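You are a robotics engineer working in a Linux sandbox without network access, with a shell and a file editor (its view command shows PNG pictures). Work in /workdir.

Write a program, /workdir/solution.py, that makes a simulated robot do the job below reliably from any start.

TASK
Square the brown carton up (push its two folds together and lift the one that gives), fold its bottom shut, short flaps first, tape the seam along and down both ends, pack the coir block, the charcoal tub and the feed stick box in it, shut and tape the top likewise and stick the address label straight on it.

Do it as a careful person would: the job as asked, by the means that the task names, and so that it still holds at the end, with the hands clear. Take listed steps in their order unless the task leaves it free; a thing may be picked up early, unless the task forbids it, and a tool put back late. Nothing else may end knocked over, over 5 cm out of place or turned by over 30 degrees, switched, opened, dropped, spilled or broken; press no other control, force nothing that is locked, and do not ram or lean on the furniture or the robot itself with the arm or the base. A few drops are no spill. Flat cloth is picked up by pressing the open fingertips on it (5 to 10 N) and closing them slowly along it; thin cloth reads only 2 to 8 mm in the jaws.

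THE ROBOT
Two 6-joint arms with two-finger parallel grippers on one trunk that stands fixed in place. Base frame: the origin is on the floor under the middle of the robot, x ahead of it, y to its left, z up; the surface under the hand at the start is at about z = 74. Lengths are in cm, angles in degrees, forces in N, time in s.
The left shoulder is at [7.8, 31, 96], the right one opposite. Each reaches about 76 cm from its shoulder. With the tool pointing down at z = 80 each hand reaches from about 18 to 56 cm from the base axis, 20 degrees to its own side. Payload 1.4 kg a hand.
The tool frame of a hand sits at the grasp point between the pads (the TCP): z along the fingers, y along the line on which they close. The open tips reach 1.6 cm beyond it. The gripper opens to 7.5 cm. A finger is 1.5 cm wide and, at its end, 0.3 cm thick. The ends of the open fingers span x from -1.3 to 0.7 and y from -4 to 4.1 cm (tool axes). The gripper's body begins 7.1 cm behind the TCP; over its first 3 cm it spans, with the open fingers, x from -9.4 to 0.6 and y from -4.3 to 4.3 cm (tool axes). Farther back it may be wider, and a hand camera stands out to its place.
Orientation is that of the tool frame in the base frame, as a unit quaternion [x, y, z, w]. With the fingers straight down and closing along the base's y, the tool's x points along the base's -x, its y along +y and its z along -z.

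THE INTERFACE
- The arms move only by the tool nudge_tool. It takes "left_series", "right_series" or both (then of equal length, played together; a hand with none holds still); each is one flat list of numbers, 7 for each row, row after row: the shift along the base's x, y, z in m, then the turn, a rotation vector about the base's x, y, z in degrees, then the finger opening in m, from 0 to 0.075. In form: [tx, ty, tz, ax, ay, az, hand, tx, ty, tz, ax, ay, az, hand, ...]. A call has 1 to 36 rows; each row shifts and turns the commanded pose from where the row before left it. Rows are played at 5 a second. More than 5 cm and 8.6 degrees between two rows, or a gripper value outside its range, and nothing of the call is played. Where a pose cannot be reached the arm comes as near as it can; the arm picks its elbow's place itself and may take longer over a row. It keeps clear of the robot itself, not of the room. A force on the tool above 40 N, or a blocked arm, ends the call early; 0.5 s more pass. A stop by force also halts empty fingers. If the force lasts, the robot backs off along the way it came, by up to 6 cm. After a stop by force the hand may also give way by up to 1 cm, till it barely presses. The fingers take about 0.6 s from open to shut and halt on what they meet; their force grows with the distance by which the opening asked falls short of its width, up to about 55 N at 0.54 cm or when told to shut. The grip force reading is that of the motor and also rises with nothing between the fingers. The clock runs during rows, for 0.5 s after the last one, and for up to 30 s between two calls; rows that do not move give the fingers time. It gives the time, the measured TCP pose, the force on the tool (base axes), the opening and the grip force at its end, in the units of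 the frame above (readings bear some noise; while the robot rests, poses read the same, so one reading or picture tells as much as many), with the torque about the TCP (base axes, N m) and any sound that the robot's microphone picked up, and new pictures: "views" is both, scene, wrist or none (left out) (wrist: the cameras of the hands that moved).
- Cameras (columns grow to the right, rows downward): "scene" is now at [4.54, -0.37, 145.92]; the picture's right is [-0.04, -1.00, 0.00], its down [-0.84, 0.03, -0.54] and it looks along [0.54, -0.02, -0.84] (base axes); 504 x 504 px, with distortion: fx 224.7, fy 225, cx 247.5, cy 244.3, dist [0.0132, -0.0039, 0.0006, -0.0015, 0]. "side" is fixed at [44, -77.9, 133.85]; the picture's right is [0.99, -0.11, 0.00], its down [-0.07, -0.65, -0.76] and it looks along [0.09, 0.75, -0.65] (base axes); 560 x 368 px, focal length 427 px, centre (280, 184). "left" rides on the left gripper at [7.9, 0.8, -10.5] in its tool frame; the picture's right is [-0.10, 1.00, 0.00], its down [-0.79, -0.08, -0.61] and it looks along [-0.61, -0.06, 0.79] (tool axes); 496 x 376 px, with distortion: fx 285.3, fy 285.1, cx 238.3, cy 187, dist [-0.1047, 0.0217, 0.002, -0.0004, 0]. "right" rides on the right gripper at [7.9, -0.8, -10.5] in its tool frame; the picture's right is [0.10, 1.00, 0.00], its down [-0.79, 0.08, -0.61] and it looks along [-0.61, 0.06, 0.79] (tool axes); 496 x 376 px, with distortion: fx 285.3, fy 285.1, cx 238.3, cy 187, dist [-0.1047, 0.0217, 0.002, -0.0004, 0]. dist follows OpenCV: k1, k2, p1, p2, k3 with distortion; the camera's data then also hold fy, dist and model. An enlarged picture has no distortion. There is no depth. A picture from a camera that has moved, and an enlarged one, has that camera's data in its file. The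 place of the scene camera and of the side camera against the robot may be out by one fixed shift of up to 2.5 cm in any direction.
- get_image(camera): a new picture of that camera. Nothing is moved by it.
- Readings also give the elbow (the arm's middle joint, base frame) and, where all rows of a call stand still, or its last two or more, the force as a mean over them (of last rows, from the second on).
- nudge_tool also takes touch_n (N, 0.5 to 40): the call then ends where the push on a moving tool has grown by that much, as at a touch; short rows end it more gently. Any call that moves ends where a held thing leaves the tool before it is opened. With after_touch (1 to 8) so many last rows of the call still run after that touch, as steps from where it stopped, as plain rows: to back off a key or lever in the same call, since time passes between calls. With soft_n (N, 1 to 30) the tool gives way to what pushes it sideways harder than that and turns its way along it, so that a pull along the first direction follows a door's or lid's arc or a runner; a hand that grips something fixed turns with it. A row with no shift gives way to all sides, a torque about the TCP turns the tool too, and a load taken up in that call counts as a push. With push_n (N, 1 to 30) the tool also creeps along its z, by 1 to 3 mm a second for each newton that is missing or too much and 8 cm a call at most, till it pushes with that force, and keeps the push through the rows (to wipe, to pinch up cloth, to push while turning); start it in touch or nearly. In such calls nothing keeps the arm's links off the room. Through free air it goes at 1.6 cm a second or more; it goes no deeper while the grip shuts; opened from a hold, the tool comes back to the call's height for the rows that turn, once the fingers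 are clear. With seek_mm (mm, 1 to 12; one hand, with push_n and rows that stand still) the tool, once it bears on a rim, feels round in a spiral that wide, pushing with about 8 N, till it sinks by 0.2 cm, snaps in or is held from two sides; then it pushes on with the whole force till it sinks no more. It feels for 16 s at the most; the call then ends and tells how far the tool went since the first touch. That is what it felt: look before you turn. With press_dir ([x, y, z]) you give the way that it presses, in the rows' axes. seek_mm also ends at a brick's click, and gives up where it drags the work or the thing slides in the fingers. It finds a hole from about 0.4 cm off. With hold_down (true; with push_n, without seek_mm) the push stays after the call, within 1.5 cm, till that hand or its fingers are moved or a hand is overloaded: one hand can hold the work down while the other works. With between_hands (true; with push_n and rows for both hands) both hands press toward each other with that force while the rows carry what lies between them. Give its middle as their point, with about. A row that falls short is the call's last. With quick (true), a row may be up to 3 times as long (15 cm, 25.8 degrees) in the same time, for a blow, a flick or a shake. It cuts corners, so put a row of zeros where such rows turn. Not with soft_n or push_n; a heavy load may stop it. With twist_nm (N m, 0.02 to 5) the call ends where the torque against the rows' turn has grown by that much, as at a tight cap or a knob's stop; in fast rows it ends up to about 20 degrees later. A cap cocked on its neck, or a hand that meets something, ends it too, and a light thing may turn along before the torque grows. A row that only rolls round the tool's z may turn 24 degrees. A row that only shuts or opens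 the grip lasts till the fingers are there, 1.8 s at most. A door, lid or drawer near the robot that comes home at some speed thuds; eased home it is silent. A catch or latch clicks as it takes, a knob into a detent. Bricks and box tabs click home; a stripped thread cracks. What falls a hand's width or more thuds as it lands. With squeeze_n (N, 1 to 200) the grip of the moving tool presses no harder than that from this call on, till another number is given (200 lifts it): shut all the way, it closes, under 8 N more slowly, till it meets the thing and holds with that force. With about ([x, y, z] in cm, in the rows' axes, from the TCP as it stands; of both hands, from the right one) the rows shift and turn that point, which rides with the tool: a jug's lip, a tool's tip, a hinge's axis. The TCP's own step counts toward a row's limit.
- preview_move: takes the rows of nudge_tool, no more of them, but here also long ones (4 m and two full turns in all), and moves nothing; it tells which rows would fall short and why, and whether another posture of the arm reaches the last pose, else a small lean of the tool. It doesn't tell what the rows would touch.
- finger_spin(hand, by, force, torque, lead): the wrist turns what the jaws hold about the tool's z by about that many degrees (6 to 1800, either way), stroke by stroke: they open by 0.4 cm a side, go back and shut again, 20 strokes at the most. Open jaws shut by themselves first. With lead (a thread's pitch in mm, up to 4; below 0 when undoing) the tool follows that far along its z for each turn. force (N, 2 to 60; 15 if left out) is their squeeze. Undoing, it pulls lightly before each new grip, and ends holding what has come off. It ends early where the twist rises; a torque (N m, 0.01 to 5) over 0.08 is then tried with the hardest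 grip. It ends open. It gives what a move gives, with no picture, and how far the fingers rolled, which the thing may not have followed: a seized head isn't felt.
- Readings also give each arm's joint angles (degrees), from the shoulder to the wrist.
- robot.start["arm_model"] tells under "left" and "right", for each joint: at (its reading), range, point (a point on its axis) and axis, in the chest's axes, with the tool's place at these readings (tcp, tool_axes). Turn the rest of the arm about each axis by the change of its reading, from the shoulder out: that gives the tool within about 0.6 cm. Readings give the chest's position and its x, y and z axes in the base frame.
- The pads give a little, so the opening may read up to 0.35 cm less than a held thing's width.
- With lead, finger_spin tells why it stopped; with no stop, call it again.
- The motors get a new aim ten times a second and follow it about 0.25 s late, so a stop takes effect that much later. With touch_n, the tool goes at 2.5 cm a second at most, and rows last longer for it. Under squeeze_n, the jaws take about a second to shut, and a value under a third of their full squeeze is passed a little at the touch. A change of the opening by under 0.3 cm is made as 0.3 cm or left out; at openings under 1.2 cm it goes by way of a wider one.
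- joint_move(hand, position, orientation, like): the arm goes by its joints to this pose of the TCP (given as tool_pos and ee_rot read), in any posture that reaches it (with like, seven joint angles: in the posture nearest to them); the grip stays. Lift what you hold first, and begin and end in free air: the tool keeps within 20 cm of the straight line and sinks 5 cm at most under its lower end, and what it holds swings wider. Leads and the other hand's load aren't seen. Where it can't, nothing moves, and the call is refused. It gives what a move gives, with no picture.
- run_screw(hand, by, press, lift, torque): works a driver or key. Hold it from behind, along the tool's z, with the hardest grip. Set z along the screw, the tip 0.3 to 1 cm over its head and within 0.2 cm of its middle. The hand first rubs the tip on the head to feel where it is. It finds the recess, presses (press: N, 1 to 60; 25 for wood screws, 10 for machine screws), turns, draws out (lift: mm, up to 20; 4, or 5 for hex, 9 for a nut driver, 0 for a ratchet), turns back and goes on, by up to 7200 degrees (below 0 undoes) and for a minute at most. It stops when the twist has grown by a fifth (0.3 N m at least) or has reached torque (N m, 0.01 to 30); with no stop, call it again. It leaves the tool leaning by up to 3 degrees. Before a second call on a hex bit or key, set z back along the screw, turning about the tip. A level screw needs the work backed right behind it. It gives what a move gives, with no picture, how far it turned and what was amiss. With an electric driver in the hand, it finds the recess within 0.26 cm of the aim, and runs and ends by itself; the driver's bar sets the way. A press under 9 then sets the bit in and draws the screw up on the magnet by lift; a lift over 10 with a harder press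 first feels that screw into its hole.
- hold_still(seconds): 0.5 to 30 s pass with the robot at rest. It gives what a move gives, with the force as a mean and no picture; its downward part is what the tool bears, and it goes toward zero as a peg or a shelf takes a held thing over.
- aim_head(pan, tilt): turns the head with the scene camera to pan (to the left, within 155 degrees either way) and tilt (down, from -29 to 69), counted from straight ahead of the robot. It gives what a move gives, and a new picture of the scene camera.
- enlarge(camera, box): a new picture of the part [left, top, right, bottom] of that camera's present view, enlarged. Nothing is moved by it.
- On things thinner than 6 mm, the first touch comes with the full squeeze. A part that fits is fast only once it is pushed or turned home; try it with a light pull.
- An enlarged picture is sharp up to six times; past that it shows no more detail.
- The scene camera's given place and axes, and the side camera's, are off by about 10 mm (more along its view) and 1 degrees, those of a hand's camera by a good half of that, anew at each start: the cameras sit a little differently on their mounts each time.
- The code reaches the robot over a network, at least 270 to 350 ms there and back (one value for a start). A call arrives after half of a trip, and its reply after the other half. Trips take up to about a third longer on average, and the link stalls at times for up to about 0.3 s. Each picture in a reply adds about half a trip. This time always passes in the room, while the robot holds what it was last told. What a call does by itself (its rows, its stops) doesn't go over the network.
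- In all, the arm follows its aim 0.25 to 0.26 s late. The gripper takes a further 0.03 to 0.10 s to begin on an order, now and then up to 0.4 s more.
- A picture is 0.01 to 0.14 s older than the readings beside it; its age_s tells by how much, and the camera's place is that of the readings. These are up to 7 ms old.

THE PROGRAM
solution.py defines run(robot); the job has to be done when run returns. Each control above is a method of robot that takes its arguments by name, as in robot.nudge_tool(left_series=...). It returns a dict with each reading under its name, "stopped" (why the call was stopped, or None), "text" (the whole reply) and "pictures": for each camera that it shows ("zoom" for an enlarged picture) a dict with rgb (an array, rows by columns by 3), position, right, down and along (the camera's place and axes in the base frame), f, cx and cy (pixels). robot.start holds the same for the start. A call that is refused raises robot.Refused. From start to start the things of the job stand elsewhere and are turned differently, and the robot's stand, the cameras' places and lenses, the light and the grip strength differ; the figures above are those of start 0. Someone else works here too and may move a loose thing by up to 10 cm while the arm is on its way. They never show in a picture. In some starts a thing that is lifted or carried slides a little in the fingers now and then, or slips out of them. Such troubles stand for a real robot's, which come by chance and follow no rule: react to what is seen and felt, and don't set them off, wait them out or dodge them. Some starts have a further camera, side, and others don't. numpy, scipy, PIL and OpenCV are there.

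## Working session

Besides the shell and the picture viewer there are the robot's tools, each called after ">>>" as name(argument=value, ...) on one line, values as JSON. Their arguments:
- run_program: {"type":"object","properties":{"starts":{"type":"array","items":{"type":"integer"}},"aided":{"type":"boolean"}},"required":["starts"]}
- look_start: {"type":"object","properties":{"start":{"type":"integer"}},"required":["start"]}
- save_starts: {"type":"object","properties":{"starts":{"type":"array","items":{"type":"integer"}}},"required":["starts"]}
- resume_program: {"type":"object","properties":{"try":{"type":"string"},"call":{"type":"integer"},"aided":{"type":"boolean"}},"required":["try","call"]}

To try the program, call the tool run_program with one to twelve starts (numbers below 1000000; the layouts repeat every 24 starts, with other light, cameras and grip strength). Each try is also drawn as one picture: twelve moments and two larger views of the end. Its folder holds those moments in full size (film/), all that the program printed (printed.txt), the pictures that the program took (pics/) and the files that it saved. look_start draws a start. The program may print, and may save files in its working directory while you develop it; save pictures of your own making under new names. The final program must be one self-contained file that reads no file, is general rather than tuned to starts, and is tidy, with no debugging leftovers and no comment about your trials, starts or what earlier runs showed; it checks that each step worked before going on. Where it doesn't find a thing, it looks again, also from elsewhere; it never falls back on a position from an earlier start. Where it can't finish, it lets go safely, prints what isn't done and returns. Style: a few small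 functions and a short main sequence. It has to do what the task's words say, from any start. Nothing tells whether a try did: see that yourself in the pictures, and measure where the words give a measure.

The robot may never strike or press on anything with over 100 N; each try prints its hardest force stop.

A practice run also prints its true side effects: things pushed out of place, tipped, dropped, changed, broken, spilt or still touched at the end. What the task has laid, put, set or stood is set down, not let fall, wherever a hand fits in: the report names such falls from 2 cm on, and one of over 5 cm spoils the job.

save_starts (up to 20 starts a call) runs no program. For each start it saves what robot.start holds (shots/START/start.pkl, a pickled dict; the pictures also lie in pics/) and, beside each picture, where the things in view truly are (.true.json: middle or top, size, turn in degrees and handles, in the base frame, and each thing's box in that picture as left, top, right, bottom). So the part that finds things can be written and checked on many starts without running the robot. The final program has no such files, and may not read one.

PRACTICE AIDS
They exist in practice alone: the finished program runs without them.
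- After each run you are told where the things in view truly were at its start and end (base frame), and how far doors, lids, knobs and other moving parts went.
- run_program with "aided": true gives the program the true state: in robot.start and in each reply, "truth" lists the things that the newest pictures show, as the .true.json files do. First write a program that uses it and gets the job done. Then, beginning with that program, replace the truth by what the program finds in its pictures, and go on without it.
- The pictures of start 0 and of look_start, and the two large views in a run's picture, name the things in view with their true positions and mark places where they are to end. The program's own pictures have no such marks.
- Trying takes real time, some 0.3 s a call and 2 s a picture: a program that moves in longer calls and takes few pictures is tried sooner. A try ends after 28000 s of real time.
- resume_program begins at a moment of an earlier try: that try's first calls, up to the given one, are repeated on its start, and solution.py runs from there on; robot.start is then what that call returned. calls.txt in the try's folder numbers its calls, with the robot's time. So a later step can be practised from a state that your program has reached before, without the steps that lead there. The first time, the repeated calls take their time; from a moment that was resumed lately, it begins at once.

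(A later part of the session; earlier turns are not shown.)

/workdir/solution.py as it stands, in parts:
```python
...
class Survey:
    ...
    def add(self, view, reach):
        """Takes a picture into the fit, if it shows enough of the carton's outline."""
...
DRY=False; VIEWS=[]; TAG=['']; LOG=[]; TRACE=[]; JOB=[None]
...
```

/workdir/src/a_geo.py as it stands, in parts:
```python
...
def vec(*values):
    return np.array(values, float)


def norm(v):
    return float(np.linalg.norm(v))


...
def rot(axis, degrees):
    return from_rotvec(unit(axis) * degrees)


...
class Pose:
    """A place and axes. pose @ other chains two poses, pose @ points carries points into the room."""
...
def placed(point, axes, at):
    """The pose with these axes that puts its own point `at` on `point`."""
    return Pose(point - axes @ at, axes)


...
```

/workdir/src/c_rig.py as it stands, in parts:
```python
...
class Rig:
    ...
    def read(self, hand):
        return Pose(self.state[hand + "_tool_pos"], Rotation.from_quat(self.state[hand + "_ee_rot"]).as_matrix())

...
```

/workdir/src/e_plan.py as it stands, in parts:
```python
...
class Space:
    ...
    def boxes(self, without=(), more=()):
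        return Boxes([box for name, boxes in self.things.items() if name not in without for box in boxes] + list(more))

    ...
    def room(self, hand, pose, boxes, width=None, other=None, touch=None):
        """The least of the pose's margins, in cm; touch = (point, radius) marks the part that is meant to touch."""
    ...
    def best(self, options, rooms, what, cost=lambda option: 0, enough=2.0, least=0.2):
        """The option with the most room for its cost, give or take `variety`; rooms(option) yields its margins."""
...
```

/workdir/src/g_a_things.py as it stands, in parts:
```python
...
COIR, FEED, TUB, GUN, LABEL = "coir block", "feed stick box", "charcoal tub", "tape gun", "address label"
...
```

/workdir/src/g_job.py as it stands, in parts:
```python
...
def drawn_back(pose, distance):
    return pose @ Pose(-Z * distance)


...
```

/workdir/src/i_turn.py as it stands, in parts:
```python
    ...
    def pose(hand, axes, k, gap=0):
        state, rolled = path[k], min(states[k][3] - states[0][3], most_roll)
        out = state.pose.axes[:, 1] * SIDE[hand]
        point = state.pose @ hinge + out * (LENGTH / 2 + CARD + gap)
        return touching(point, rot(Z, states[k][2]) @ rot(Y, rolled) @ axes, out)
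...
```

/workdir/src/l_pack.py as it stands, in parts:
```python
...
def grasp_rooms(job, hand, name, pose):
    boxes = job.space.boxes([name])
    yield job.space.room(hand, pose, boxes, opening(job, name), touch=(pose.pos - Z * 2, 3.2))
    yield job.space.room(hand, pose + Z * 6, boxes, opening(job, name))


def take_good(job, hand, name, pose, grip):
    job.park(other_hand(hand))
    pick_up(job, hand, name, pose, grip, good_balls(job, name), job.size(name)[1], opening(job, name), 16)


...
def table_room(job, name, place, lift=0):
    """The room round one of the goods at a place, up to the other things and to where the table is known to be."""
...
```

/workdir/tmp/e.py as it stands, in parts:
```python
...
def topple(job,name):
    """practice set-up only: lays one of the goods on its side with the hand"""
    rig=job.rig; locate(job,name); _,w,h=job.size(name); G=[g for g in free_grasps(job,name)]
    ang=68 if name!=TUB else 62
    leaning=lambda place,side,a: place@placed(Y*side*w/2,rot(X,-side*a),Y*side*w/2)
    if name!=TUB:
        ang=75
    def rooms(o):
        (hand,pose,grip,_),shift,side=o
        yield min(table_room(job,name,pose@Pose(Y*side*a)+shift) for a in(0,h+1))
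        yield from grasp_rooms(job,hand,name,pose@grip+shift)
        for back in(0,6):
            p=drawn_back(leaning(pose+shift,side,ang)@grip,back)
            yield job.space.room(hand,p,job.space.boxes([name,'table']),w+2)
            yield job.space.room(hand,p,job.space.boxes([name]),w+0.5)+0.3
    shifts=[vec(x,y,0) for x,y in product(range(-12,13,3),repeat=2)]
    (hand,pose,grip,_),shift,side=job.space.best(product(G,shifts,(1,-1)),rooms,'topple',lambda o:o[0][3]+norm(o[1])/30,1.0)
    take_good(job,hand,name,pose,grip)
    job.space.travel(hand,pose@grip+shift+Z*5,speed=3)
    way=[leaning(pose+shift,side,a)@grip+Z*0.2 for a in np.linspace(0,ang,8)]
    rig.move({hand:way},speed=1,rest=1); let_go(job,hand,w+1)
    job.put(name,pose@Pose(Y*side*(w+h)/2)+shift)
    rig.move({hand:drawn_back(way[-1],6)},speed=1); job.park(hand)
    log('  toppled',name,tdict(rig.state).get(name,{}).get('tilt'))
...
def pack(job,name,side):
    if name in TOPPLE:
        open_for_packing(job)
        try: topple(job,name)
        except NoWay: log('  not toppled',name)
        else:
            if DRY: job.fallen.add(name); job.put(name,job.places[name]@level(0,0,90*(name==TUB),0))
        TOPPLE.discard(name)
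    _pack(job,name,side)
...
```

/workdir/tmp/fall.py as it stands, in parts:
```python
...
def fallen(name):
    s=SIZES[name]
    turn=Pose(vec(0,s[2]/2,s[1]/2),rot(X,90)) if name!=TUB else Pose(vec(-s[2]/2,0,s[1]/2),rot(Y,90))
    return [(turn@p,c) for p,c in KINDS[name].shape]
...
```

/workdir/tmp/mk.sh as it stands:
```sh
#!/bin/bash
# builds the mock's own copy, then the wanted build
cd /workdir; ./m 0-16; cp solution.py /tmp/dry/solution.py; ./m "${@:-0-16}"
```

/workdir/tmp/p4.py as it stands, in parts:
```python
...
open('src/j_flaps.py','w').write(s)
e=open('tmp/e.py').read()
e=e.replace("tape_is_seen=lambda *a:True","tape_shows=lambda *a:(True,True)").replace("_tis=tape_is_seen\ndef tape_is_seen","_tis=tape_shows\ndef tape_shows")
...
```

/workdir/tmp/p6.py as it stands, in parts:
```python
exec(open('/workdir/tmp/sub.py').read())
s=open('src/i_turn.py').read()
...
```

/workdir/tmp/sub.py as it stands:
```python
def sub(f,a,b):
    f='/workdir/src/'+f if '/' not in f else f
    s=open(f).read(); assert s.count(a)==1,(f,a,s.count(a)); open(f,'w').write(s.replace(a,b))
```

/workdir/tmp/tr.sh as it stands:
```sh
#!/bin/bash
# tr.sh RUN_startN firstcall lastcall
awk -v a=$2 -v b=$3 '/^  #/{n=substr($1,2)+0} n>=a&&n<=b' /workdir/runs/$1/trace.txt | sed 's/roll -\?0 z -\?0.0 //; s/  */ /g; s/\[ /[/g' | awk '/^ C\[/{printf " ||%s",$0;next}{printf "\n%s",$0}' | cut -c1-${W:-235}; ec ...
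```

```bash
cd /workdir && W=200 tmp/tr.sh 094_start136 773 800 | cut -c1-220 | head -70; grep -n "saw C" runs/094_start136/printed.txt | tail -8 | cut -c1-220
```

```text
 #776 t2502 take_label:2366 trav. L tip[59.9 12.1 81.2] lag[0.1 -0. -0. ] F[0. -1. 2.] w3.00 || C[47.3 -18.8 31.8 270. ] ang 87 bb=90 fb=90 lb=90 bt=90 ft=90 lt=90
 #777 t2504 take_label:2366 trav. L tip[57.8 7.7 82.4] lag[0.1 0. -0.1] F[-0. 0. 0.] w3.00 || C[47.3 -18.8 31.8 270. ] ang 87 bb=90 fb=90 lb=90 bt=90 ft=90 lt=90
 confirm:1147 addres P(67.0,6.6,81.5;-8) err [0.3 1.2] -1
 #779 t2508 take_label:2368 _mv2. L tip[62.9 7. 81.8] lag[0.1 0. 0.3] F[-1. -0. 1.] w3.00 || C[47.3 -18.8 31.7 270. ] ang 87 bb=90 fb=90 lb=90 bt=90 ft=90 lt=90
 #780 t2509 take_label:2369 set_. L tip[62.9 7. 81.6] lag[0.1 0. 0.1] F[-2. -0. 2.] w0.03 || C[47.3 -18.8 31.7 270. ] ang 87 bb=90 fb=90 lb=90 bt=90 ft=90 lt=90
 #781 t2514 take_label:2370 _mv2. L tip[53. 8.4 87.2] lag[0.1 0. -0.3] F[0. 0. -2.] w0.03 || C[47.3 -18.8 31.8 270. ] ang 87 bb=90 fb=90 lb=90 bt=90 ft=90 lt=90
 #782 t2519 lay_label:2401 trav. L tip[47.6 -15.1 92.5] lag[0.1 -0. -0.2] F[-0. 1. -0.] w0.03 || C[47.3 -18.8 31.8 270. ] ang 87 bb=90 fb=90 lb=90 bt=90 ft=90 lt=90
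 #784 t2524 lay_label:2404 _mv2. L tip[46.8 -13.6 85.6] lag[0.2 -0. 0.1] F[1. -1. 1.] w0.03 || C[47.3 -18.8 31.9 270.1] ang 87 bb=90 fb=90 lb=90 bt=90 ft=90 lt=90 rt=90
 > press the label on (array([0., 0., -1.]), array([-0., 1., 0.])) room 3.1 0s
 #785 t2532 fingertip_on_label:2389 trav. R tip[50.1 -19.4 86.6] lag[-0. -0.3 -0.1] F[-6. -1. -0.] w0.00 || C[47.2 -18.8 32.3 270. ] ang 87 bb=90 fb=90 lb=90 bt=90 ft=90 lt=90 rt=90
 #786 t2534 fingertip_on_label:2390 touc. R tip[50.1 -19.2 84.5] lag[0. 0. 0.] F[-2. -0. 1.] w0.00 || C[47.3 -18.8 32.1 270. ] ang 87 bb=90 fb=90 lb=90 bt=90 ft=90 lt=90 rt=90
 #787 t2536 fingertip_on_label:2390 touc. R tip[50.1 -19.1 84.6] lag[0. 0. 0.] F[-5. -1. 0.] w0.00 || C[47.3 -18.8 32.1 270. ] ang 87 bb=90 fb=90 lb=90 bt=90 ft=90 lt=90 rt=90
 #788 t2538 lay_label:2406 _mv2. R tip[50. -19.2 84.3] lag[0.5 0.4 0.8] F[-1. -1. 13.] w0.00 || C[47.3 -18.8 32.1 270. ] ang 87 bb=90 fb=90 lb=90 bt=90 ft=90 lt=90 rt=90
 #789 t2540 lay_label:2407 set_. L tip[46.8 -13.6 85.7] lag[0.1 0. 0. ] F[0. 0. 0.] w1.23 || C[47.3 -18.8 32.2 270. ] ang 87 bb=90 fb=90 lb=90 bt=90 ft=90 lt=90 rt=90
 #790 t2544 lay_label:2408 _mv2. L tip[42. -6. 90.1] lag[0.1 -0.1 0.1] F[1. -3. -2.] w1.23 || C[47.3 -18.8 32.2 270. ] ang 87 bb=90 fb=90 lb=90 bt=90 ft=90 lt=90 rt=90
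 #791 t2546 lay_label:2409 _mv2. R tip[50.3 -19. 87.3] lag[0.2 0. -0.2] F[6. 1. 0.] w0.00 || C[47.3 -18.8 32.2 270. ] ang 87 bb=90 fb=90 lb=90 bt=90 ft=90 lt=90 rt=90
 #793 t2554 see_carton:1358 park. L tip[24.3 41.2 97.4] lag[0.2 -0.2 0.1] F[0. -0. -0.] w1.23 || C[47.3 -18.8 32.2 270. ] ang 87 bb=90 fb=90 lb=90 bt=90 ft=90 lt=90 rt=90
 #794 t2562 see_carton:1358 park. R tip[18.8 -58.5 98.1] lag[0.2 -0.1 -0.2] F[-2. 4. -2.] w0.00
 saw C[46.4 -18.4 30.9 270. ] ang 85 bb=90 fb=90 lb=90 rb=90 bt=90 ft=90 lt=90 rt=90 q0.75 SEARCHED no truth
-- 15 lay the label on done, call 799, t 2562, real 5369
 > press the label on (array([0.2, 0.1, -1. ]), array([0.3, -0.9, -0. ])) room 3.1 0s
 #800 t2583 fingertip_on_label:2389 trav. R tip[48.4 -28.5 88.4] lag[0. -0.2 -0.2] F[1. 0. 2.] w0.00 || C[47.3 -18.8 32.2 270. ] ang 87 bb=90 fb=90 lb=90 bt=90 ft=90 lt=90 rt=90
```

```bash
cd /workdir && for s in 127 128 130 132 133 134 136 138 141 143; do echo -n "$s: "; grep -E "^-- (0|7|10|13|16) " runs/094_start$s/printed.txt | sed 's/.*real //' | tr '\n' ' '; echo; done; cat src/dev1.py | head -120; cat src/harness.py
```

```text
127: 
128: 
130: 
132: 
133: 
134: 
136: 
138: 
141: 
143: 
import time, sys as _sys
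np.set_printoptions(precision=2, suppress=True, linewidth=200)
DRY=False; VIEWS=[]; TAG=['']; LOG=[]; TRACE=[]; JOB=[None]
def log(*a): s=' '.join(str(x) for x in a); LOG.append(s); TRACE.append(s)
def tdict(r): return {t['name']:t for t in r.get('truth') or []}
def flat_truth(T):
    b=T['brown carton back wall']; yaw=bearing(-np.array(b['axis'])); c=np.array(b['centre'])+15*heading(yaw+90); return level(c[0],c[1],yaw)
TN={COIR:COIR,FEED:FEED,TUB:TUB,GUN:'green tape gun',LABEL:LABEL}
def thing_truth(n,t):
    x=t[TN[n]]; return level(*x['centre'][:2],x['yaw']+90*(n==LABEL),KINDS[n].z)
def box(c,h): return np.array([np.array(c)+vec(a,b,0)*h for a in(-1,1) for b in(-1,1)])
def ortho(view,origin,ex,ey,x0,x1,y0,y1,k=30,grid=True):
    xs=np.arange(x0,x1,1/k); ys=np.arange(y1,y0,-1/k); P=origin+xs[None,:,None]*ex+ys[:,None,None]*ey
    px=view.pixels(P).astype(np.float32); im=cv2.remap(view.rgb,px[...,0],px[...,1],cv2.INTER_CUBIC).copy()
    if grid:
        for x in range(int(np.ceil(x0)),int(x1)+1):
            for y in range(int(np.ceil(y0)),int(y1)+1): cv2.circle(im,(int((x-x0)*k),int((y1-y)*k)),2 if x%5==0 and y%5==0 else 1,(255,0,0) if x and y else (0,255,0),-1)
    return im
Pose.__repr__=lambda p:'P(%.1f,%.1f,%.1f;%.0f)'%(*p.pos,bearing(p.axes[:,0]))
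def caller(skip=('_mv2','move','feel','pinch','let_go','set_grip','touch','travel','park','_dbg','<lambda>','clamp','roll','_roll2','_v2','zoom','look','_view')):
    f=_sys._getframe(2); via=''
    while f.f_code.co_name in skip: via=f.f_code.co_name[:4]+'.'; f=f.f_back
    return '%s:%d %s'%(f.f_code.co_name,f.f_lineno,via)
def fit_carton(t,prior):
    c=prior.changed(); obs={}
    for n,x in t.items():
        if n.startswith('brown carton') and 'now' in x:
            w=n.split()[2:]
            if w[1]=='wall':
                c.angle=180-x['now'] if w[0]=='back' else x['now']; obs[w[0]]=x['centre']
            else:
                k=(w[0],BOTTOM if w[1]=='bottom' else TOP); c.flaps[k]=x['now']; obs[k]=x['centre']
    if 'brown carton' in t: obs['front']=t['brown carton']['centre']
    c.err=9; c.obs=set(obs)
    if len(obs)<3: return c
    P=c.changed(pose=Pose()).panels(); a=np.array([P[k][0].pos for k in obs]); b=np.array(list(obs.values()))
    R=Rotation.align_vectors(b-b.mean(0),a-a.mean(0))[0].as_matrix(); c.pose=Pose(b.mean(0)-R@a.mean(0),R); c.err=abs(c.pose@a-b).max(); return c
def cstr(c):
    return 'C%s roll %.0f z %.1f ang %.0f '%(c.stance().round(1),np.degrees(c.pose.axes[2,1]),c.corners()[:,2].min()-TABLE,c.angle)+' '.join('%s%s=%.0f'%(k[0][0],'bt'[k[1]>0],a) for k,a in sorted(c.flaps.items(),key=lambda i:i[0][::-1]) if abs(a)>1.5 and k in getattr(c,'obs',[k]))
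_play=Rig._play
def _dbg(s,series,options):
    who=caller(); stop=_play(s,series,options); st=s.state; o='  #%d t%.0f %s'%(s.robot.n,st['t'],who)
    for h in series:
        p=s.pose(h); o+=' %s tip%s lag%s F%s w%.2f'%(h[0].upper(),(p@TIP).round(1),(p@TIP-s.aim(h)@TIP).round(1),s.force(h).round(0),s.width(h))
    o+=''.join(' ['+l[:60]+']' for l in st['text'].split('\n') if 'heard' in l)
    t=tdict(st)
    if t and getattr(JOB[0],'carton',None):
        c=fit_carton(t,JOB[0].carton)
        if c.err<9: o+='\n         '+cstr(c)
        for h,(n,g) in JOB[0].held.items():
            if TN.get(n) in t: o+=' | %s in hand %s'%(n[:4],((s.pose(h)@g.inverse()).inverse()@t[TN[n]]['centre']).round(1))
    TRACE.append(o)
    if (stop or 'out of reach' in st['text']) and 'touc' not in who:
        log('  !! #%d %s'%(s.robot.n,who),[l[:170] for l in st['text'].split('\n') if 'reach' in l or l.startswith('stopped')])
    return stop
Rig._play=_dbg
def why(S,h,pose,boxes,width,other=None):
    q,m=S.rig.arms[h].joints(pose); b=S.balls(h,pose,width,q); g=boxes.gaps(b)
    return 'q%s m%.0f box%.1f@%d stand%.1f'%(q.round(0),m,g.min(),g.argmin(),S.stand.gaps(b[:-2]).min())+('' if other is None else ' other%.1f'%ball_gap(b,other))
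_best=Space.best
def _fmt(o): return ' '.join(str((x[:,2].round(1),x[:,0].round(1)) if getattr(x,'shape',0)==(3,3) else _fmt(x) if isinstance(x,tuple) else round(float(x),2) if isinstance(x,(float,np.floating)) else x) for x in (o if isinstance(o,tuple) else [o]))
def _best2(s,options,rooms,what,*a,**k):
    options=list(options); t0=time.process_time()
    try:
        o=_best(s,options,rooms,what,*a,**k)
        log('   >',what,_fmt(o),'room %.1f'%min(rooms(o)),'%.0fs'%(time.process_time()-t0)); return o
    except Failed:
        R=sorted([(-min(r),i,r) for i in range(0,len(options),1+len(options)//400) for r in [list(rooms(options[i]))]])
        for _,i,r in R[:2]: log('   no',what,_fmt(options[i]),np.array(r))
        if not R: log('   no options',what)
        raise
Space.best=_best2
_v=Rig._view
def _v2(s,camera,reply,name):
    v=_v(s,camera,reply,name); v.truth=tdict(reply); v.tag=TAG[0]+' '+caller(); v.call=s.robot.n; job=JOB[0]
    v.prior=getattr(job,'carton',None); v.places=dict(job.places); v.held=dict(job.held); v.hands={h:s.pose(h) for h in SIDE}
    v.balls=np.vstack([job.space.balls(h,s.pose(h)) for h in SIDE]); VIEWS.append(v); return v
Rig._view=_v2
def sidezoom(rig,centre,half):
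    r=rig.robot
    if 'side' not in r.start['pictures']: return {}
    v=View(r.start['pictures']['side']); p=v.pixels(centre); k=half*v.focal[0]/norm(centre-v.camera.pos); kx=k*560/368
    return tdict(r.enlarge(camera='side',box=[float(max(0,p[0]-kx)),float(max(0,p[1]-k)),float(min(560,p[0]+kx)),float(min(368,p[1]+k))]))
_put=Job.put
def _put2(job,n,pose):
    _put(job,n,pose); t=VIEWS[-1].truth if VIEWS else {}; who=caller(())
    if TN[n] in t and who.split(':')[0] in('locate','confirm','look_round'):
        T=thing_truth(n,t); log('    %s %s %s err %s %.0f'%(who,n[:6],pose,(pose.pos-T.pos)[:2].round(1),wrap(bearing(pose.axes[:,0])-bearing(T.axes[:,0]),180)*(n!=TUB)))
Job.put=_put2
_la=look_again
def look_again(job,view,kind,before):
    p=_la(job,view,kind,before)
    if p is None or kind is FLAT: log('    again',before,p)
    return p
def true_carton(job,v):
    t=dict(v.truth)
    if t and len([n for n in t if n.startswith('brown carton')])<7: t.update(sidezoom(job.rig,job.carton.middle(),20))
    v.true=fit_carton(t,job.carton); return v.true
def cdiff(c,t):
    if t.err>1: return 'no truth'
    fl=[k for k in c.flaps if k in t.obs and abs(c.flaps[k]-t.flaps[k])>3]
    return 'err %s ang %+.0f '%((c.stance()-t.stance()).round(1),c.angle-t.angle)+' '.join('%s%s %.0f/%.0f'%(k[0][0],'bt'[k[1]>0],c.flaps[k],t.flaps[k]) for k in fl)
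_cl=carton_likenesses; _LK=[]
def carton_likenesses(job,radius):
    _LK.append(_cl(job,radius)); return _LK[-1]
_see=see_carton
def see_carton(job,shut=None):
    _LK.clear()
    try: _see(job,shut)
    finally:
        if _LK:
            f=_LK[-1][1]; f.view.fit=job.carton
            log('    saw',cstr(job.carton),'q%.2f'%f.quality(job.carton),'SEARCHED'*(len(_LK)>3),cdiff(job.carton,true_carton(job,f.view)))
_cc=confirm_carton
def confirm_carton(job):
    try: _cc(job)
    except Failed:
        c=_LK[-1][0]; c.view.true=fit_carton(c.view.truth,job.carton); log('    confirm failed',cdiff(job.carton,c.view.true)); raise

import pickle as _pk, traceback as _tb, types as _ty
class _Count:
    def __init__(s,robot,n,start): s._r=robot; s.n=n; s.start=start; s.Refused=robot.Refused
    def __getattr__(s,name):
        def call(**kw):
            s.n+=1; return getattr(s._r,name)(**kw)
        return call
def _reg():
    m=_ty.ModuleType('sol'); _sys.modules['sol']=m
    for k,v in list(globals().items()):
        if isinstance(v,type) and v.__module__ in(__name__,'builtins','sol') and k[0].isupper() and k!='Rotation':
            try: v.__module__='sol'; setattr(m,k,v)
            except TypeError: pass
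def run(robot):
    _reg(); t0=time.time()
    if _RESUME:
        n,start,job=_pk.load(open(_RESUME,'rb')); r=_Count(robot,n,start); job.rig.robot=r; job.rig.state=robot.start if 'left_tool_pos' in robot.start else job.rig.state
    else:
        r=_Count(robot,0,robot.start); job=Job(r)
    if LABEL in job.places: _put(job,LABEL,job.places[LABEL])
    JOB[0]=job; end='ok'; k=-1
    globals()['print']=log
    try:
        for k in range(_FIRST,_LAST+1):
            what,step,*args=STEPS[k]; TAG[0]=str(k)
            if _ONCE: globals()[step.__name__](job,*args)
            elif not attempt(job,globals()[step.__name__],*args): raise Failed('gave up')
            job.rig.robot=None; _pk.dump((r.n,r.start,job),open('ck_%d.pkl'%k,'wb')); job.rig.robot=r
            log('-- %d %s done, call %d, t %.0f, real %.0f'%(k,what,r.n,job.rig.state['t'],time.time()-t0))
        if 'extra' in globals(): extra(job)
    except Exception as e:
        end='FAILED %r'%e; log(_tb.format_exc()[-700:])
    del globals()['print']
    if not DRY: _pk.dump(VIEWS,open('views.pkl','wb'))
    open('log.txt','w').write('\n'.join(LOG)+'\n'); open('trace.txt','w').write('\n'.join(TRACE)+'\n')
    print('step',k,end,'troubles',sum(l.startswith('Trouble') for l in LOG),'real %.0f'%(time.time()-t0))
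```

```bash
cd /workdir && cat src/e_plan.py; cat src/g_see.py
```

```text
# ---------------------------------------------------------------- keeping clear of things

FINGER = np.array([(x, y, z, r) for xs, y, z, r in (
    ((0.45, -0.15), 0.1, 1.38, 0.22), ((0.35, -0.9), 0.15, 0.5, 0.33), ((0.3, -0.9, -2.1), 0.25, -0.6, 0.4),
    ((0.15, -1.6, -3.3), 0.45, -2, 0.55), ((-0.1, -2.6, -5), 0.8, -3.5, 0.8),
    ((-0.4, -3, -5.5, -8.2), 1.2, -5.2, 1.15)) for x in xs])
PALM = np.array([(x, y, -7.25, 1.15) for x in (-0.2, -3.1, -6, -8.9) for y in (-2.9, 0, 2.9)]
                + [(-4.4, 0, -10.5, 3.1), (-4.4, 0, -13.5, 3.1), (1, 0, -11, 1.6), (4.5, 0, -11.5, 1.6),
                   (8.2, -1.3, -11.8, 2), (8.2, 1.3, -11.8, 2)])
LINK_RADII = vec(3.3, 3.3, 3.3, 4.1, 4.1, 4.3, 4, 4, 4, 4, 5, 4, 4, 4)
STAND = [(Pose((-3, 0, 70)), vec(17, 45, 19.3)), (Pose((0, 0, 120)), vec(5, 5, 32))]


def carried(pose, balls):
    return np.column_stack([pose @ balls[:, :3], balls[:, 3]])


def hand_balls(width):
    finger = FINGER + (0, width / 2, 0, 0)
    return np.vstack([finger, finger * (1, -1, 1, 1), PALM])


def link_balls(arm, q):
    shoulder, elbow, joint, centre, _ = arm_links(arm.hand, q + arm.offsets)
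    motor = unit(cross(centre - joint, heading(q[0] + 90)))
    points = [centre + 6 * motor, centre + 3.5 * motor, (centre + joint) / 2 + 4.5 * motor, centre, (centre + joint) / 2,
              *np.linspace(joint, elbow, 6), *np.linspace(elbow, shoulder, 6)[1:4]]
    return np.column_stack([arm.base @ points, LINK_RADII])


def ball_gap(these, those):
    apart = np.linalg.norm(these[:, None, :3] - those[None, :, :3], axis=2)
    return (apart - these[:, 3:] - those[:, 3]).min()


class Boxes:
    """Obstacles, each a pose and its half sizes."""

    def __init__(self, boxes):
        self.pos = np.array([pose.pos for pose, _ in boxes])[:, None]
        self.axes = np.array([pose.axes for pose, _ in boxes])
        self.half = np.array([half for _, half in boxes])[:, None]

    def gaps(self, balls):
        out = abs((balls[:, :3] - self.pos) @ self.axes) - self.half
        return (np.linalg.norm(np.maximum(out, 0), axis=2) + np.minimum(out.max(2), 0)).min(0) - balls[:, 3]


def tool_turns(max_tilt=90, step=15, about=-Z):
    """Tool axes that point within max_tilt of a direction, with the camera on every side."""
    frame = tool_axes(about, X if abs(about[0]) < 0.9 else Z)
    return [frame @ rot(heading(side), tilt) @ rot(Z, roll)
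            for tilt in np.arange(0, max_tilt + 1, step)
            for side in np.linspace(0, 360, max(1, round(360 * sin(tilt) / step)), endpoint=False)
            for roll in np.arange(0, 360, 1.5 * step)]


def stopovers(first, last):
    """Joint angles to try on the way from one posture to another: none, then the arm raised, then any nearby."""
    inside = lambda q: np.clip(q, JOINT_LOW + 10, JOINT_HIGH - 10)
    yield first
    for lift in (10, 20, 30, 42):
        for q in (first, last):
            yield inside(q + vec(0, -1, 0, 1, 0, 0) * min(lift, q[1] + 15))
    random = np.random.default_rng(0)
    for attempt in range(500):
        spread = vec(12, 12, 12, 18, 18, 18) * min(0.4 + attempt / 50, 2.5)
        between = first + (last - first) * random.uniform(-0.1, 1.1)
        yield inside(between + spread * random.normal(size=6) - (0, 12, 0, -8, 0, 0))


class Space:
    """Knows what stands in the room, rates hand poses by the room they leave and finds ways between them."""

    def __init__(self, rig):
        self.rig, self.stand = rig, Boxes(STAND)
        self.things = {"table": [(Pose((90, 0, TABLE - 20)), vec(80, 120, 20))]}
        self.loads = {hand: np.zeros((0, 4)) for hand in SIDE}
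        self.variety, self.random = 0, np.random.default_rng(0)

    def boxes(self, without=(), more=()):
        return Boxes([box for name, boxes in self.things.items() if name not in without for box in boxes] + list(more))

    def balls(self, hand, pose=None, width=None, q=None, load=True):
        pose = pose or self.rig.aim(hand)
        width = self.rig.width(hand) if width is None else width
        q = self.rig.arms[hand].joints(pose)[0] if q is None else q
        return np.vstack([carried(pose, np.vstack([hand_balls(width), self.loads[hand][:None if load else 0]])),
                          link_balls(self.rig.arms[hand], q)])

    def other(self, hand):
        return self.balls("left" if hand == "right" else "right")

    def room(self, hand, pose, boxes, width=None, other=None, touch=None):
        """The least of the pose's margins, in cm; touch = (point, radius) marks the part that is meant to touch."""
        q, margin = self.rig.arms[hand].joints(pose)
        if margin < 0:
            return margin / 5
        balls = self.balls(hand, pose, width, q)
        gaps = boxes.gaps(balls)
        if touch is not None:
            gaps += 3 * np.clip(1.5 - np.linalg.norm(balls[:, :3] - touch[0], axis=1) / touch[1], 0, 1)
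        apart = 9 if other is None else ball_gap(balls, other) - 1.5
        return min(margin / 5, gaps.min(), self.stand.gaps(balls[:-2]).min() - 1.5, apart)

    def best(self, options, rooms, what, cost=lambda option: 0, enough=2.0, least=0.2):
        """The option with the most room for its cost, give or take `variety`; rooms(option) yields its margins."""
        chosen, top = None, -np.inf
        priced = [(cost(option) + self.variety * self.random.random(), option) for option in options]
        for price, option in sorted(priced, key=lambda pair: pair[0]):
            room = enough
            if enough - price <= top:
                break
            for margin in rooms(option):
                room = min(room, margin)
                if room < least or room - price <= top:
                    break
            else:
                chosen, top = option, room - price
        if chosen is None:
            raise NoWay("found no way to " + what)
        return chosen

    def way(self, hand, goal, width=None):
        """A free way by the joints from where the hand is to the goal."""
        arm, start, boxes, other = self.rig.arms[hand], self.rig.aim(hand), self.boxes(), self.other(hand)
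        room = lambda pose: self.room(hand, pose, boxes, width, other)
        ends = [(pose, room(pose)) for pose in (start, goal)]

        def leg(a, b):
            poses = [arm.pose_at(q) for q in np.linspace(a, b, int(abs(b - a).max() / 4) + 2)[1:]]
            needed = lambda pose: min(1.8, *(at - 0.15 + 0.12 * norm(pose.pos - end.pos) for end, at in ends))
            return poses if all(room(pose) >= needed(pose) for pose in poses[::-1]) else None

        first, last = arm.joints(start)[0], arm.joints(goal)[0]
        trees = [[(first, [])], [(last, [])]]
        for middle in stopovers(first, last):
            links = []
            for tree in trees:
                q, path = min(tree, key=lambda node: norm(node[0] - middle))
                links.append(leg(q, middle))
                if links[-1]:
                    tree.append((middle, path + links[-1]))
            if all(links):
                return trees[0][-1][1] + trees[1][-1][1][-2::-1] + [goal]
        raise Failed("found no free way for the %s hand" % hand)

    def travel(self, hand, goal, width=None, speed=4.5, rest=0, slack=2.0):
        """Takes the hand to within slack of the goal; its opening changes on the way, where there is the most room."""
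        before = self.rig.width(hand)
        way = self.way(hand, goal, before if width is None else max(before, width))
        legs = [(way, width, rest)]
        if width is not None and abs(width - before) > 0.5:
            boxes = self.boxes()
            rooms = [min(4, boxes.gaps(self.balls(hand, pose)).min()) for pose in [self.rig.aim(hand)] + way[:-1]]
            split = int(np.argmax(rooms))
            legs = [(way[:split], None, 0), (way[split:], width, rest)]
        for poses, grip, rows in legs:
            if poses:
                self.rig.move({hand: poses}, speed=speed, grip=grip, rest=rows)
        if self.rig.pose(hand).gap(goal)[0] > slack and norm(self.rig.force(hand)) < 12:
            self.rig.sent[hand] = self.rig.read(hand)
            self.rig.move({hand: goal}, rest=rest)
        if self.rig.pose(hand).gap(goal)[0] > 3:
            raise Failed("the %s hand did not get where it was sent" % hand)

    def withdraw(self, hand):
        """Takes a hand out of a tight place, upwards or back along its fingers, whichever is freer."""
        start, boxes, ways = self.rig.pose(hand), self.boxes(), []
        room = lambda pose: self.room(hand, pose, boxes)
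        for direction in (Z, -start.axes[:, 2], unit(Z - start.axes[:, 2])):
            ways.append([start])
            while room(ways[-1][-1]) < 2 and len(ways[-1]) < 14 and self.rig.arms[hand].joints(ways[-1][-1])[1] > 3:
                ways[-1].append(ways[-1][-1] + direction * 1.5)
        freedom = lambda way: sum(min(0.3, room(pose)) - 0.4 for pose in way) + room(way[-1])
        self.rig.move({hand: max(ways, key=freedom)}, speed=1.5)


# ---------------------------------------------------------------- seeing the opened carton

class Likeness:
    """Rates a carton by how well its faces, drawn into a picture, meet the card's colour and the edges there."""

    def __init__(self, sight, table_from, shrink):
        self.view, self.shrink, eye = sight.view, shrink, sight.view.camera.pos
        small = lambda image: cv2.resize(np.float32(image), None, fx=1 / shrink, fy=1 / shrink, interpolation=cv2.INTER_AREA)
        self.seen, self.per_cm = small(sight.seen) > 0.99, self.view.focal[0] / shrink / 70
        grid = np.moveaxis(np.indices(self.seen.shape)[::-1], 0, -1)
        self.rays = np.float32(self.view.rays((grid + 0.5) * shrink - 0.5))
        on_table = eye[0] + self.rays[..., 0] * (TABLE - eye[2]) / self.rays[..., 2] > table_from
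        card = -small(np.max([sight.evidence[colour] for colour in ("plain", "yellow", "green")], 0))
        self.card = np.where(on_table & (small(sight.evidence["dark"]) < 0), card, card.clip(None, 0))
        bright = tints(self.view.rgb)[..., 2]
        self.lit = ((small(bright) - self.view.grey[2] + 0.42) / 0.2).clip(-1, 1) * (self.card > 0.3)
        fluting = (small(cv2.GaussianBlur(abs(bright - cv2.GaussianBlur(bright, (0, 0), 1.5)), (0, 0), 1)) - 0.03).clip(0)
        tint = cv2.GaussianBlur(small(tints(self.view.rgb) * (1.5, 1.5, 1)), (0, 0), 0.7)
        steps = [np.linalg.norm(np.roll(tint, 2, axis) - np.roll(tint, -1, axis), axis=2) + 2 * fluting for axis in (0, 1)]
        self.edges = [(step / (np.hypot(*steps) + 0.1) - 0.25) * self.seen / 3 for step in steps]

    def draw(self, carton):
        """The number of the panel that is seen at each pixel."""
        faces, depths = np.zeros(self.seen.shape, np.uint8), np.full(self.seen.shape, 1e3, np.float32)
        boxes, camera = carton.boxes(), self.view.camera
        corners = np.array([pose @ (half * [(1, 1, 0), (1, -1, 0), (-1, -1, 0), (-1, 1, 0)]) for pose, half in boxes])
        pixels, ranges = (self.view.pixels(corners) + 0.5) / self.shrink - 0.5, (camera.inverse() @ corners)[..., 2]
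        for number, (pose, _) in enumerate(boxes):
            low, high = (np.clip(end(pixels[number], 0), 0, min(faces.shape) - 1).astype(int) for end in (np.min, np.max))
            window = np.s_[low[1]:high[1] + 2, low[0]:high[0] + 2]
            inside = cv2.fillConvexPoly(0 * faces[window], np.int32((pixels[number] - low) * 16), 1, shift=4) > 0
            normal = np.float32(pose.axes[:, 2] / ((pose.pos - camera.pos) @ pose.axes[:, 2]))
            depth = 1 / (self.rays[window] @ normal).clip(*np.float32([1 / ranges[number].max(), 1 / ranges[number].min()]))
            inside &= depth < depths[window] - 0.02
            faces[window][inside], depths[window][inside] = number + 1, depth[inside]
        return faces

    def misshaded(self, carton, faces):
        """Where the brightness is wrong: outer faces that look upwards should be bright, steep and inner ones dark."""
        shades = [np.interp(pose.axes[2, 2], (0.05, 0.25, 0.72, 0.95), (-1, 0, 0, 1))
                  if (self.view.camera.pos - pose.pos) @ pose.axes[:, 2] > 0 else -1 for pose, _ in carton.boxes()]
        return (-np.float32([0] + shades)[faces] * self.lit).clip(0)

    def score(self, carton):
        faces = self.draw(carton)
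        edges = sum(self.edges[axis][np.roll(faces, 2, axis) != np.roll(faces, -1, axis)].sum() for axis in (0, 1))
        filled = (self.card + 0.4 * abs(self.lit))[faces > 0].sum() - 0.8 * self.misshaded(carton, faces).sum()
        return filled / self.per_cm ** 2 + 2 * edges / self.per_cm

    def quality(self, carton):
        """Near 1 if card, rightly shaded, fills the carton's outline and ends there."""
        faces, band = self.draw(carton), np.ones((2 * int(self.per_cm) + 1,) * 2, np.uint8)
        inside = np.uint8(binary_fill_holes(faces))
        share = lambda part, wrong: (wrong[part > 0] > 0.3).sum() / (20 + (part * self.seen).sum())
        return (1 - share(inside - cv2.erode(inside, band), -self.card) - share(cv2.dilate(inside, band) - inside, self.card)
                - share(inside, self.misshaded(carton, faces)))


def climb(rate, carton, step, least_step, flaps=()):
    """Tries small changes of the carton's place, its walls' angle and these flaps, and keeps what rates better."""
    random, best = np.random.default_rng(0), rate(carton)
    while step > least_step:
        change = step * random.normal(size=4 + len(flaps)) * (random.random(4 + len(flaps)) < 2 / (4 + len(flaps)))
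        if change.any():
            trial = carton.changed(angle=np.clip(carton.angle + 5 * change[3], 2, 120),
                                   flaps={flap: carton.flaps[flap] + 10 * turn for flap, turn in zip(flaps, change[4:])})
            trial = trial.moved(*carton.stance() + change[:4] * (1, 1, 5, 0))
            score = rate(trial)
            carton, best, step = (trial, score, step) if score > best else (carton, best, step * 0.985)
    return carton


def fit_carton_to(coarse, fine, guess, shut):
    """Fits the carton's place, the angle of its walls and the flaps that show at its upper end."""
    end = {90: BOTTOM, 270: TOP}.get(90 * round(guess.stance()[3] / 90))
    walls = () if end in (None, *shut) else LONG + SHORT * all(guess.flaps[wall, end] < 20 for wall in LONG)
    flaps = [(wall, end) for wall in walls]
    doubt = lambda carton: sum(min(2.5, abs(carton.flaps[flap] - guess.flaps[flap]) / 8) for flap in flaps)
    rough, exact = (lambda carton, likeness=likeness: likeness.score(carton) - doubt(carton) for likeness in (coarse, fine))
    carton = climb(rough, guess, 2, 0.2)
    for flap in flaps * 2:
        carton = max((carton.changed(flaps={flap: angle}) for angle in np.arange(-12, 103, 3.0)), key=exact)
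        carton = climb(exact, carton, 0.25, 0.15)
    return climb(exact, carton, 0.4, 0.04, flaps)


def carton_likenesses(job, radius):
    view = job.rig.zoom(around_point(job.carton.middle(), radius))
    balls = np.vstack([job.space.balls(hand, job.rig.pose(hand)) for hand in SIDE])
    sight = Sight(view, covered(view, balls, [box for name in (COIR, GUN) for box in job.space.things.get(name, [])]))
    return Likeness(sight, job.edge, 3), Likeness(sight, job.edge, 1.5)


def other_guesses(job, coarse):
    """The likeliest states of a carton that is not as expected: moved, toppled, or not changed as it was meant to be."""
    states = [(job.carton, 0), (job.seen, 0)]
    if job.carton.stance()[3] < 45:
        states += [(job.carton.changed(angle=angle), 0) for angle in (2, 20, 40, 62, 86)]
    else:
        states += [(job.carton, -90), (job.carton, 90)]
    for state, toppled in states:
        x, y, yaw, tip = state.stance()
        places = product(x + np.arange(-16, 17, 4), y + np.arange(-16, 17, 4), yaw + vec(-15, 0, 15))
        guess = max((state.moved(*place, 90 * round(tip / 90) + toppled) for place in places), key=coarse.score)
        guess = climb(coarse.score, guess, 2, 0.4)
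        yield coarse.score(guess) - abs(toppled) / 6, guess


def carton_nearby(job):
    """The expected carton, or the same one elsewhere if the picture clearly says so; the hands may hide much of it."""
    coarse = carton_likenesses(job, 24)[0]
    carton = climb(coarse.score, job.carton, 3, 0.3)
    moved = abs(carton.corners() - job.carton.corners()).max() > 1.5
    return carton if moved and coarse.score(carton) > coarse.score(job.carton) + 25 else job.carton


def confirm_carton(job):
    if carton_nearby(job) is not job.carton:
        raise Failed("the carton was not under the hands")


def see_carton(job, shut=None):
    """Parks the hands and finds how the carton stands; they stay where they are if they hold one end shut."""
    if shut is None:
        job.expect(carton_nearby(job))
        job.park()
    coarse, fine = carton_likenesses(job, 21)
    carton = fit_carton_to(coarse, fine, job.carton, job.taped | {shut})
    if fine.quality(carton) < 0.75 and shut is None:
        job.expect(max(other_guesses(job, carton_likenesses(job, 36)[0]), key=lambda guess: guess[0])[1])
        coarse, fine = carton_likenesses(job, 21)
        carton = fit_carton_to(coarse, fine, job.carton, job.taped)
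    if fine.quality(carton) < 0.55:
        raise Failed("the carton is not to be made out")
    job.seen = carton
    job.expect(carton)
```

```bash
cd /workdir && grep -hE "^-- (0|7|10|13|16) " runs/094_start{127,128,130,132,133,134,138,141,143}/log.txt | sed 's/-- \([0-9]*\) .*real/\1/' | tr '\n' ' '; python - <<'E'
exec(open('tmp/sub.py').read())
s=open('tmp/e.py').read()
a=s.index("    ang=68 if"); b=s.index("    take_good(job,hand,name,pose,grip)")
s=s[:a]+'''    ang=66 if name==TUB else 70
    leaning=lambda place,side,a: place@placed(Y*side*w/2,rot(X,-side*a),Y*side*w/2)
    def rooms(o):
        (hand,pose,grip,_),shift,side,lift=o
        yield min(table_room(job,name,pose@Pose(Y*side*a)+shift) for a in(0,h+1))+0.5
        yield from grasp_rooms(job,hand,name,pose@grip+shift)
        for back in(0,6):
            p=drawn_back(leaning(pose+shift,side,ang)@grip+Z*lift,back)
            yield job.space.room(hand,p,job.space.boxes([name,'table']),w+2)
            yield job.space.room(hand,p,job.space.boxes([name]),w+1)+0.8
    shifts=[vec(x,y,0) for x,y in product(range(-12,13,4),repeat=2)]
    (hand,pose,grip,_),shift,side,lift=job.space.best(product(G[:25],shifts,(1,-1),(0.2,1.2,2.2)),rooms,'topple',lambda o:o[0][3]+norm(o[1])/30+o[3]/3,0.7)
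'''+s[b:]
s=s.replace("@grip+Z*0.2 for a in np.linspace(0,ang,8)]","@grip+Z*lift for a in np.linspace(0,ang,8)]")
open('tmp/e.py','w').write(s)
E
tmp/mk.sh 0-10; (timeout 500 python tmp/dry.py 11 +v > /tmp/d11.out 2>&1 &  timeout 500 python tmp/dry.py 17 +v > /tmp/d17.out 2>&1; wait); for f in 11 17; do sed -n '/-- 7/,$p' /tmp/d$f.out | grep -E "topple|flat|Trouble|^--|no |step|DRY|near" | cut -c1-200 | head -40; done
```

```text
0 302 7 2204 10 2791 13 4276 16 4604 0 281 7 2127 10 2592 13 3918 16 4283 0 283 7 2126 10 2616 13 3945 16 4295 0 328 7 2118 10 2692 13 3955 16 4322 0 277 7 2095 10 2634 13 3901 16 4254 0 328 7 2502 10 3005 13 4326 16 4676 0 315 7 2172 10 2724 13 3997 16 4350 0 278 7 2541 10 3412 13 4848 16 5148 0 305 7 2575 10 3109 13 4576 16 4893 -- 7 turn the carton upright done, call 198, t 488, real 31
   > topple left P(40.1,-0.9,74.0;177) P(0.0,0.0,3.3;-5) -0.83 [-4. -4.  0.] -1 2.2 room 0.5 6s
  toppled coir block None
   > lay the coir block flat left P(36.3,-0.5,74.0;177) P(0.0,0.0,4.9;-2) -1.1 [ 3. -3.  0.] -1 room 0.9 5s
   > bring the coir block near left P(39.6,0.9,74.0;177) P(0.0,0.0,3.3;0) -1.28 P(38.5,0.0,74.0;120) room 2.6 0s
-- 8 pack the coir block done, call 241, t 578, real 44
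   > topple left P(41.3,8.9,74.0;144) P(0.0,0.0,2.7;0) -1.28 [ 0. -4.  0.] -1 0.2 room 0.6 0s
  toppled feed stick box None
   > lay the feed stick box flat left P(43.6,8.1,74.0;144) P(0.0,0.0,4.5;0) -1.28 [-3. -3.  0.] -1 room 2.3 0s
   > bring the feed stick box near right P(42.9,8.2,74.0;-36) P(0.0,0.0,2.7;-1) -0.86 P(46.5,-6.0,74.0;-40) room 1.4 0s
-- 9 pack the feed stick box done, call 282, t 676, real 47
   > topple left P(29.0,4.2,74.0;144) P(0.0,0.0,5.3;0) -1.45 [0. 0. 0.] -1 0.2 room 1.6 0s
  toppled charcoal tub None
-- 10 pack the charcoal tub done, call 303, t 727, real 50
-- 11 fold the top's short flaps done, call 341, t 820, real 56
-- 12 fold the top's long flaps done, call 366, t 890, real 60
-- 13 tape the top done, call 427, t 1021, real 63
-- 14 put the tape gun back done, call 436, t 1040, real 63
-- 15 lay the label on done, call 451, t 1082, real 64
-- 16 press the label on done, call 461, t 1134, real 64
-- 7 turn the carton upright done, call 197, t 485, real 22
   no topple left P(24.4,11.3,74.0;-155) P(0.0,0.0,3.3;0) 0.3 [ 12. -12.   0.] -1 1.2 [ 0.45 -0.95 -0.28 -0.91  0.15  0.58  1.1 ]
   no topple left P(24.4,11.3,74.0;-155) P(0.0,0.0,3.3;1) -0.86 [ 12. -12.   0.] -1 1.2 [ 0.45  0.58  1.82 -1.48 -0.47 -0.87 -0.07]
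  not toppled coir block
   > bring the coir block near left P(24.4,11.3,74.0;-155) P(0.0,0.0,3.3;1) -0.86 P(25.5,8.0,74.0;100) room 2.4 0s
-- 8 pack the coir block done, call 221, t 541, real 28
   no topple right P(34.4,12.4,74.0;-92) P(0.0,0.0,2.7;11) 0.5 [-12.   0.   0.] 1 0.2 [ 0.6  -0.14  0.12  1.01  0.77 -0.32  0.48]
   no topple right P(34.4,12.4,74.0;-92) P(0.0,0.0,2.7;6) 0.14 [-12.   0.   0.] 1 0.2 [ 0.6   0.03  0.2  -0.04  0.67 -0.47  0.33]
  not toppled feed stick box
   > bring the feed stick box near left P(34.4,12.4,74.0;88) P(0.0,0.0,2.7;0) -0.3 P(31.5,10.0,74.0;120) room 1.8 0s
-- 9 pack the feed stick box done, call 243, t 598, real 39
   no topple left P(22.7,22.4,74.0;92) P(0.0,0.0,5.3;-0) -1.0 [12.  4.  0.] 1 0.2 [-0.81  0.99  5.79 -1.95 -1.15 -1.61 -0.81]
   no topple left P(22.7,22.4,74.0;-103) P(0.0,0.0,5.3;-1) -1.13 [12. -8.  0.] -1 2.2 [ 2.63 -0.55  1.75 -1.63 -0.83 -2.23 -1.43]
  not toppled charcoal tub
   > bring the charcoal tub near left P(22.7,22.4,74.0;107) P(0.0,0.0,5.3;0) -1.32 P(25.5,12.0,74.0;-130) room 2.2 0s
   DRY: load 12 edge+2 from [23. 22. 84.] to [26. 12. 85.]
-- 10 pack the charcoal tub done, call 263, t 649, real 54
-- 11 fold the top's short flaps done, call 301, t 740, real 59
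-- 12 fold the top's long flaps done, call 325, t 812, real 62
-- 13 tape the top done, call 390, t 946, real 66
-- 14 put the tape gun back done, call 399, t 962, real 66
-- 15 lay the label on done, call 414, t 1005, real 67
-- 16 press the label on done, call 424, t 1057, real 67
```

```bash
cd /workdir && python - <<'E'
s=open('tmp/e.py').read()
s=s.replace("""        else:
            if DRY: job.fallen.add(name)""","""        if 1:
            if DRY: job.fallen.add(name)""")
open('tmp/e.py','w').write(s)
E
cat tmp/all.sh; grep -n "_LAST\|FIRST" tmp/dry.py | head; tmp/mk.sh 0-10; cp solution.py /tmp/dry/solution.py; cat > tmp/all10.sh <<'E'
#!/bin/bash
cd /workdir; seq 0 23 | xargs -P 3 -I{} sh -c 'timeout 400 python tmp/dry.py {} +v > /tmp/d{}.out 2>&1'
E
chmod +x tmp/all10.sh; timeout 560 tmp/all10.sh; for f in $(seq 0 23); do echo "$f: $(grep -E '^  toppled' /tmp/d$f.out | awk '{print $2}' | tr '\n' ' ') | $(grep -E 'Trouble' /tmp/d$f.out | sort | uniq -c | tr '\n' ' ' | cut -c1-150) $(tail -1 /tmp/d$f.out | cut -c1-60)"; done
```

```text
#!/bin/bash
# dry run on all layouts
cd /workdir; seq 0 23 | xargs -P2 -I{} sh -c "OMP_NUM_THREADS=1 OPENBLAS_NUM_THREADS=1 python tmp/dry.py {} $* > /tmp/dry/o_{}.txt 2>&1"
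for s in $(seq 0 23); do grep -v '^$' /tmp/dry/o_$s.txt | grep -v 'no take the \(coir\|feed\|char\)' | grep -v '^ *\(File\|\^\|~\|Trace\)' | cut -c1-200 | head -${N:-5}; done
8:        a,b=map(int,x.split('-')); g['_FIRST'],g['_LAST']=a,b
0: coir feed charcoal  |  -- 10 pack the charcoal tub done, call 300, t 759, real 56
1: coir feed charcoal  |  -- 10 pack the charcoal tub done, call 297, t 730, real 68
2: coir feed charcoal  |  -- 10 pack the charcoal tub done, call 298, t 714, real 48
3: coir feed charcoal  |  -- 10 pack the charcoal tub done, call 296, t 716, real 48
4: coir feed charcoal  |  -- 10 pack the charcoal tub done, call 291, t 712, real 70
5: coir feed charcoal  |  -- 10 pack the charcoal tub done, call 309, t 747, real 59
6: feed  |  -- 10 pack the charcoal tub done, call 272, t 685, real 78
7: charcoal  |  -- 10 pack the charcoal tub done, call 283, t 701, real 81
8: coir feed charcoal  |  -- 10 pack the charcoal tub done, call 300, t 724, real 58
9: charcoal  |  -- 10 pack the charcoal tub done, call 289, t 713, real 76
10: coir charcoal  |  -- 10 pack the charcoal tub done, call 291, t 708, real 57
11: coir feed charcoal  |  -- 10 pack the charcoal tub done, call 303, t 727, real 66
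12: coir feed charcoal  |  -- 10 pack the charcoal tub done, call 296, t 733, real 36
13: feed charcoal  |  -- 10 pack the charcoal tub done, call 301, t 730, real 56
14: charcoal  |  -- 10 pack the charcoal tub done, call 281, t 699, real 55
15: coir charcoal  |  -- 10 pack the charcoal tub done, call 290, t 711, real 43
16: feed charcoal  |  -- 10 pack the charcoal tub done, call 291, t 734, real 62
17:  |  -- 10 pack the charcoal tub done, call 272, t 665, real 60
18: coir charcoal  |  -- 10 pack the charcoal tub done, call 289, t 719, real 54
19: coir feed charcoal  |  -- 10 pack the charcoal tub done, call 303, t 749, real 68
20: charcoal  |  -- 10 pack the charcoal tub done, call 288, t 724, real 69
21: coir charcoal  |  -- 10 pack the charcoal tub done, call 293, t 759, real 69
22: feed charcoal  |  -- 10 pack the charcoal tub done, call 292, t 709, real 57
23: feed charcoal  |  -- 10 pack the charcoal tub done, call 293, t 785, real 70
```

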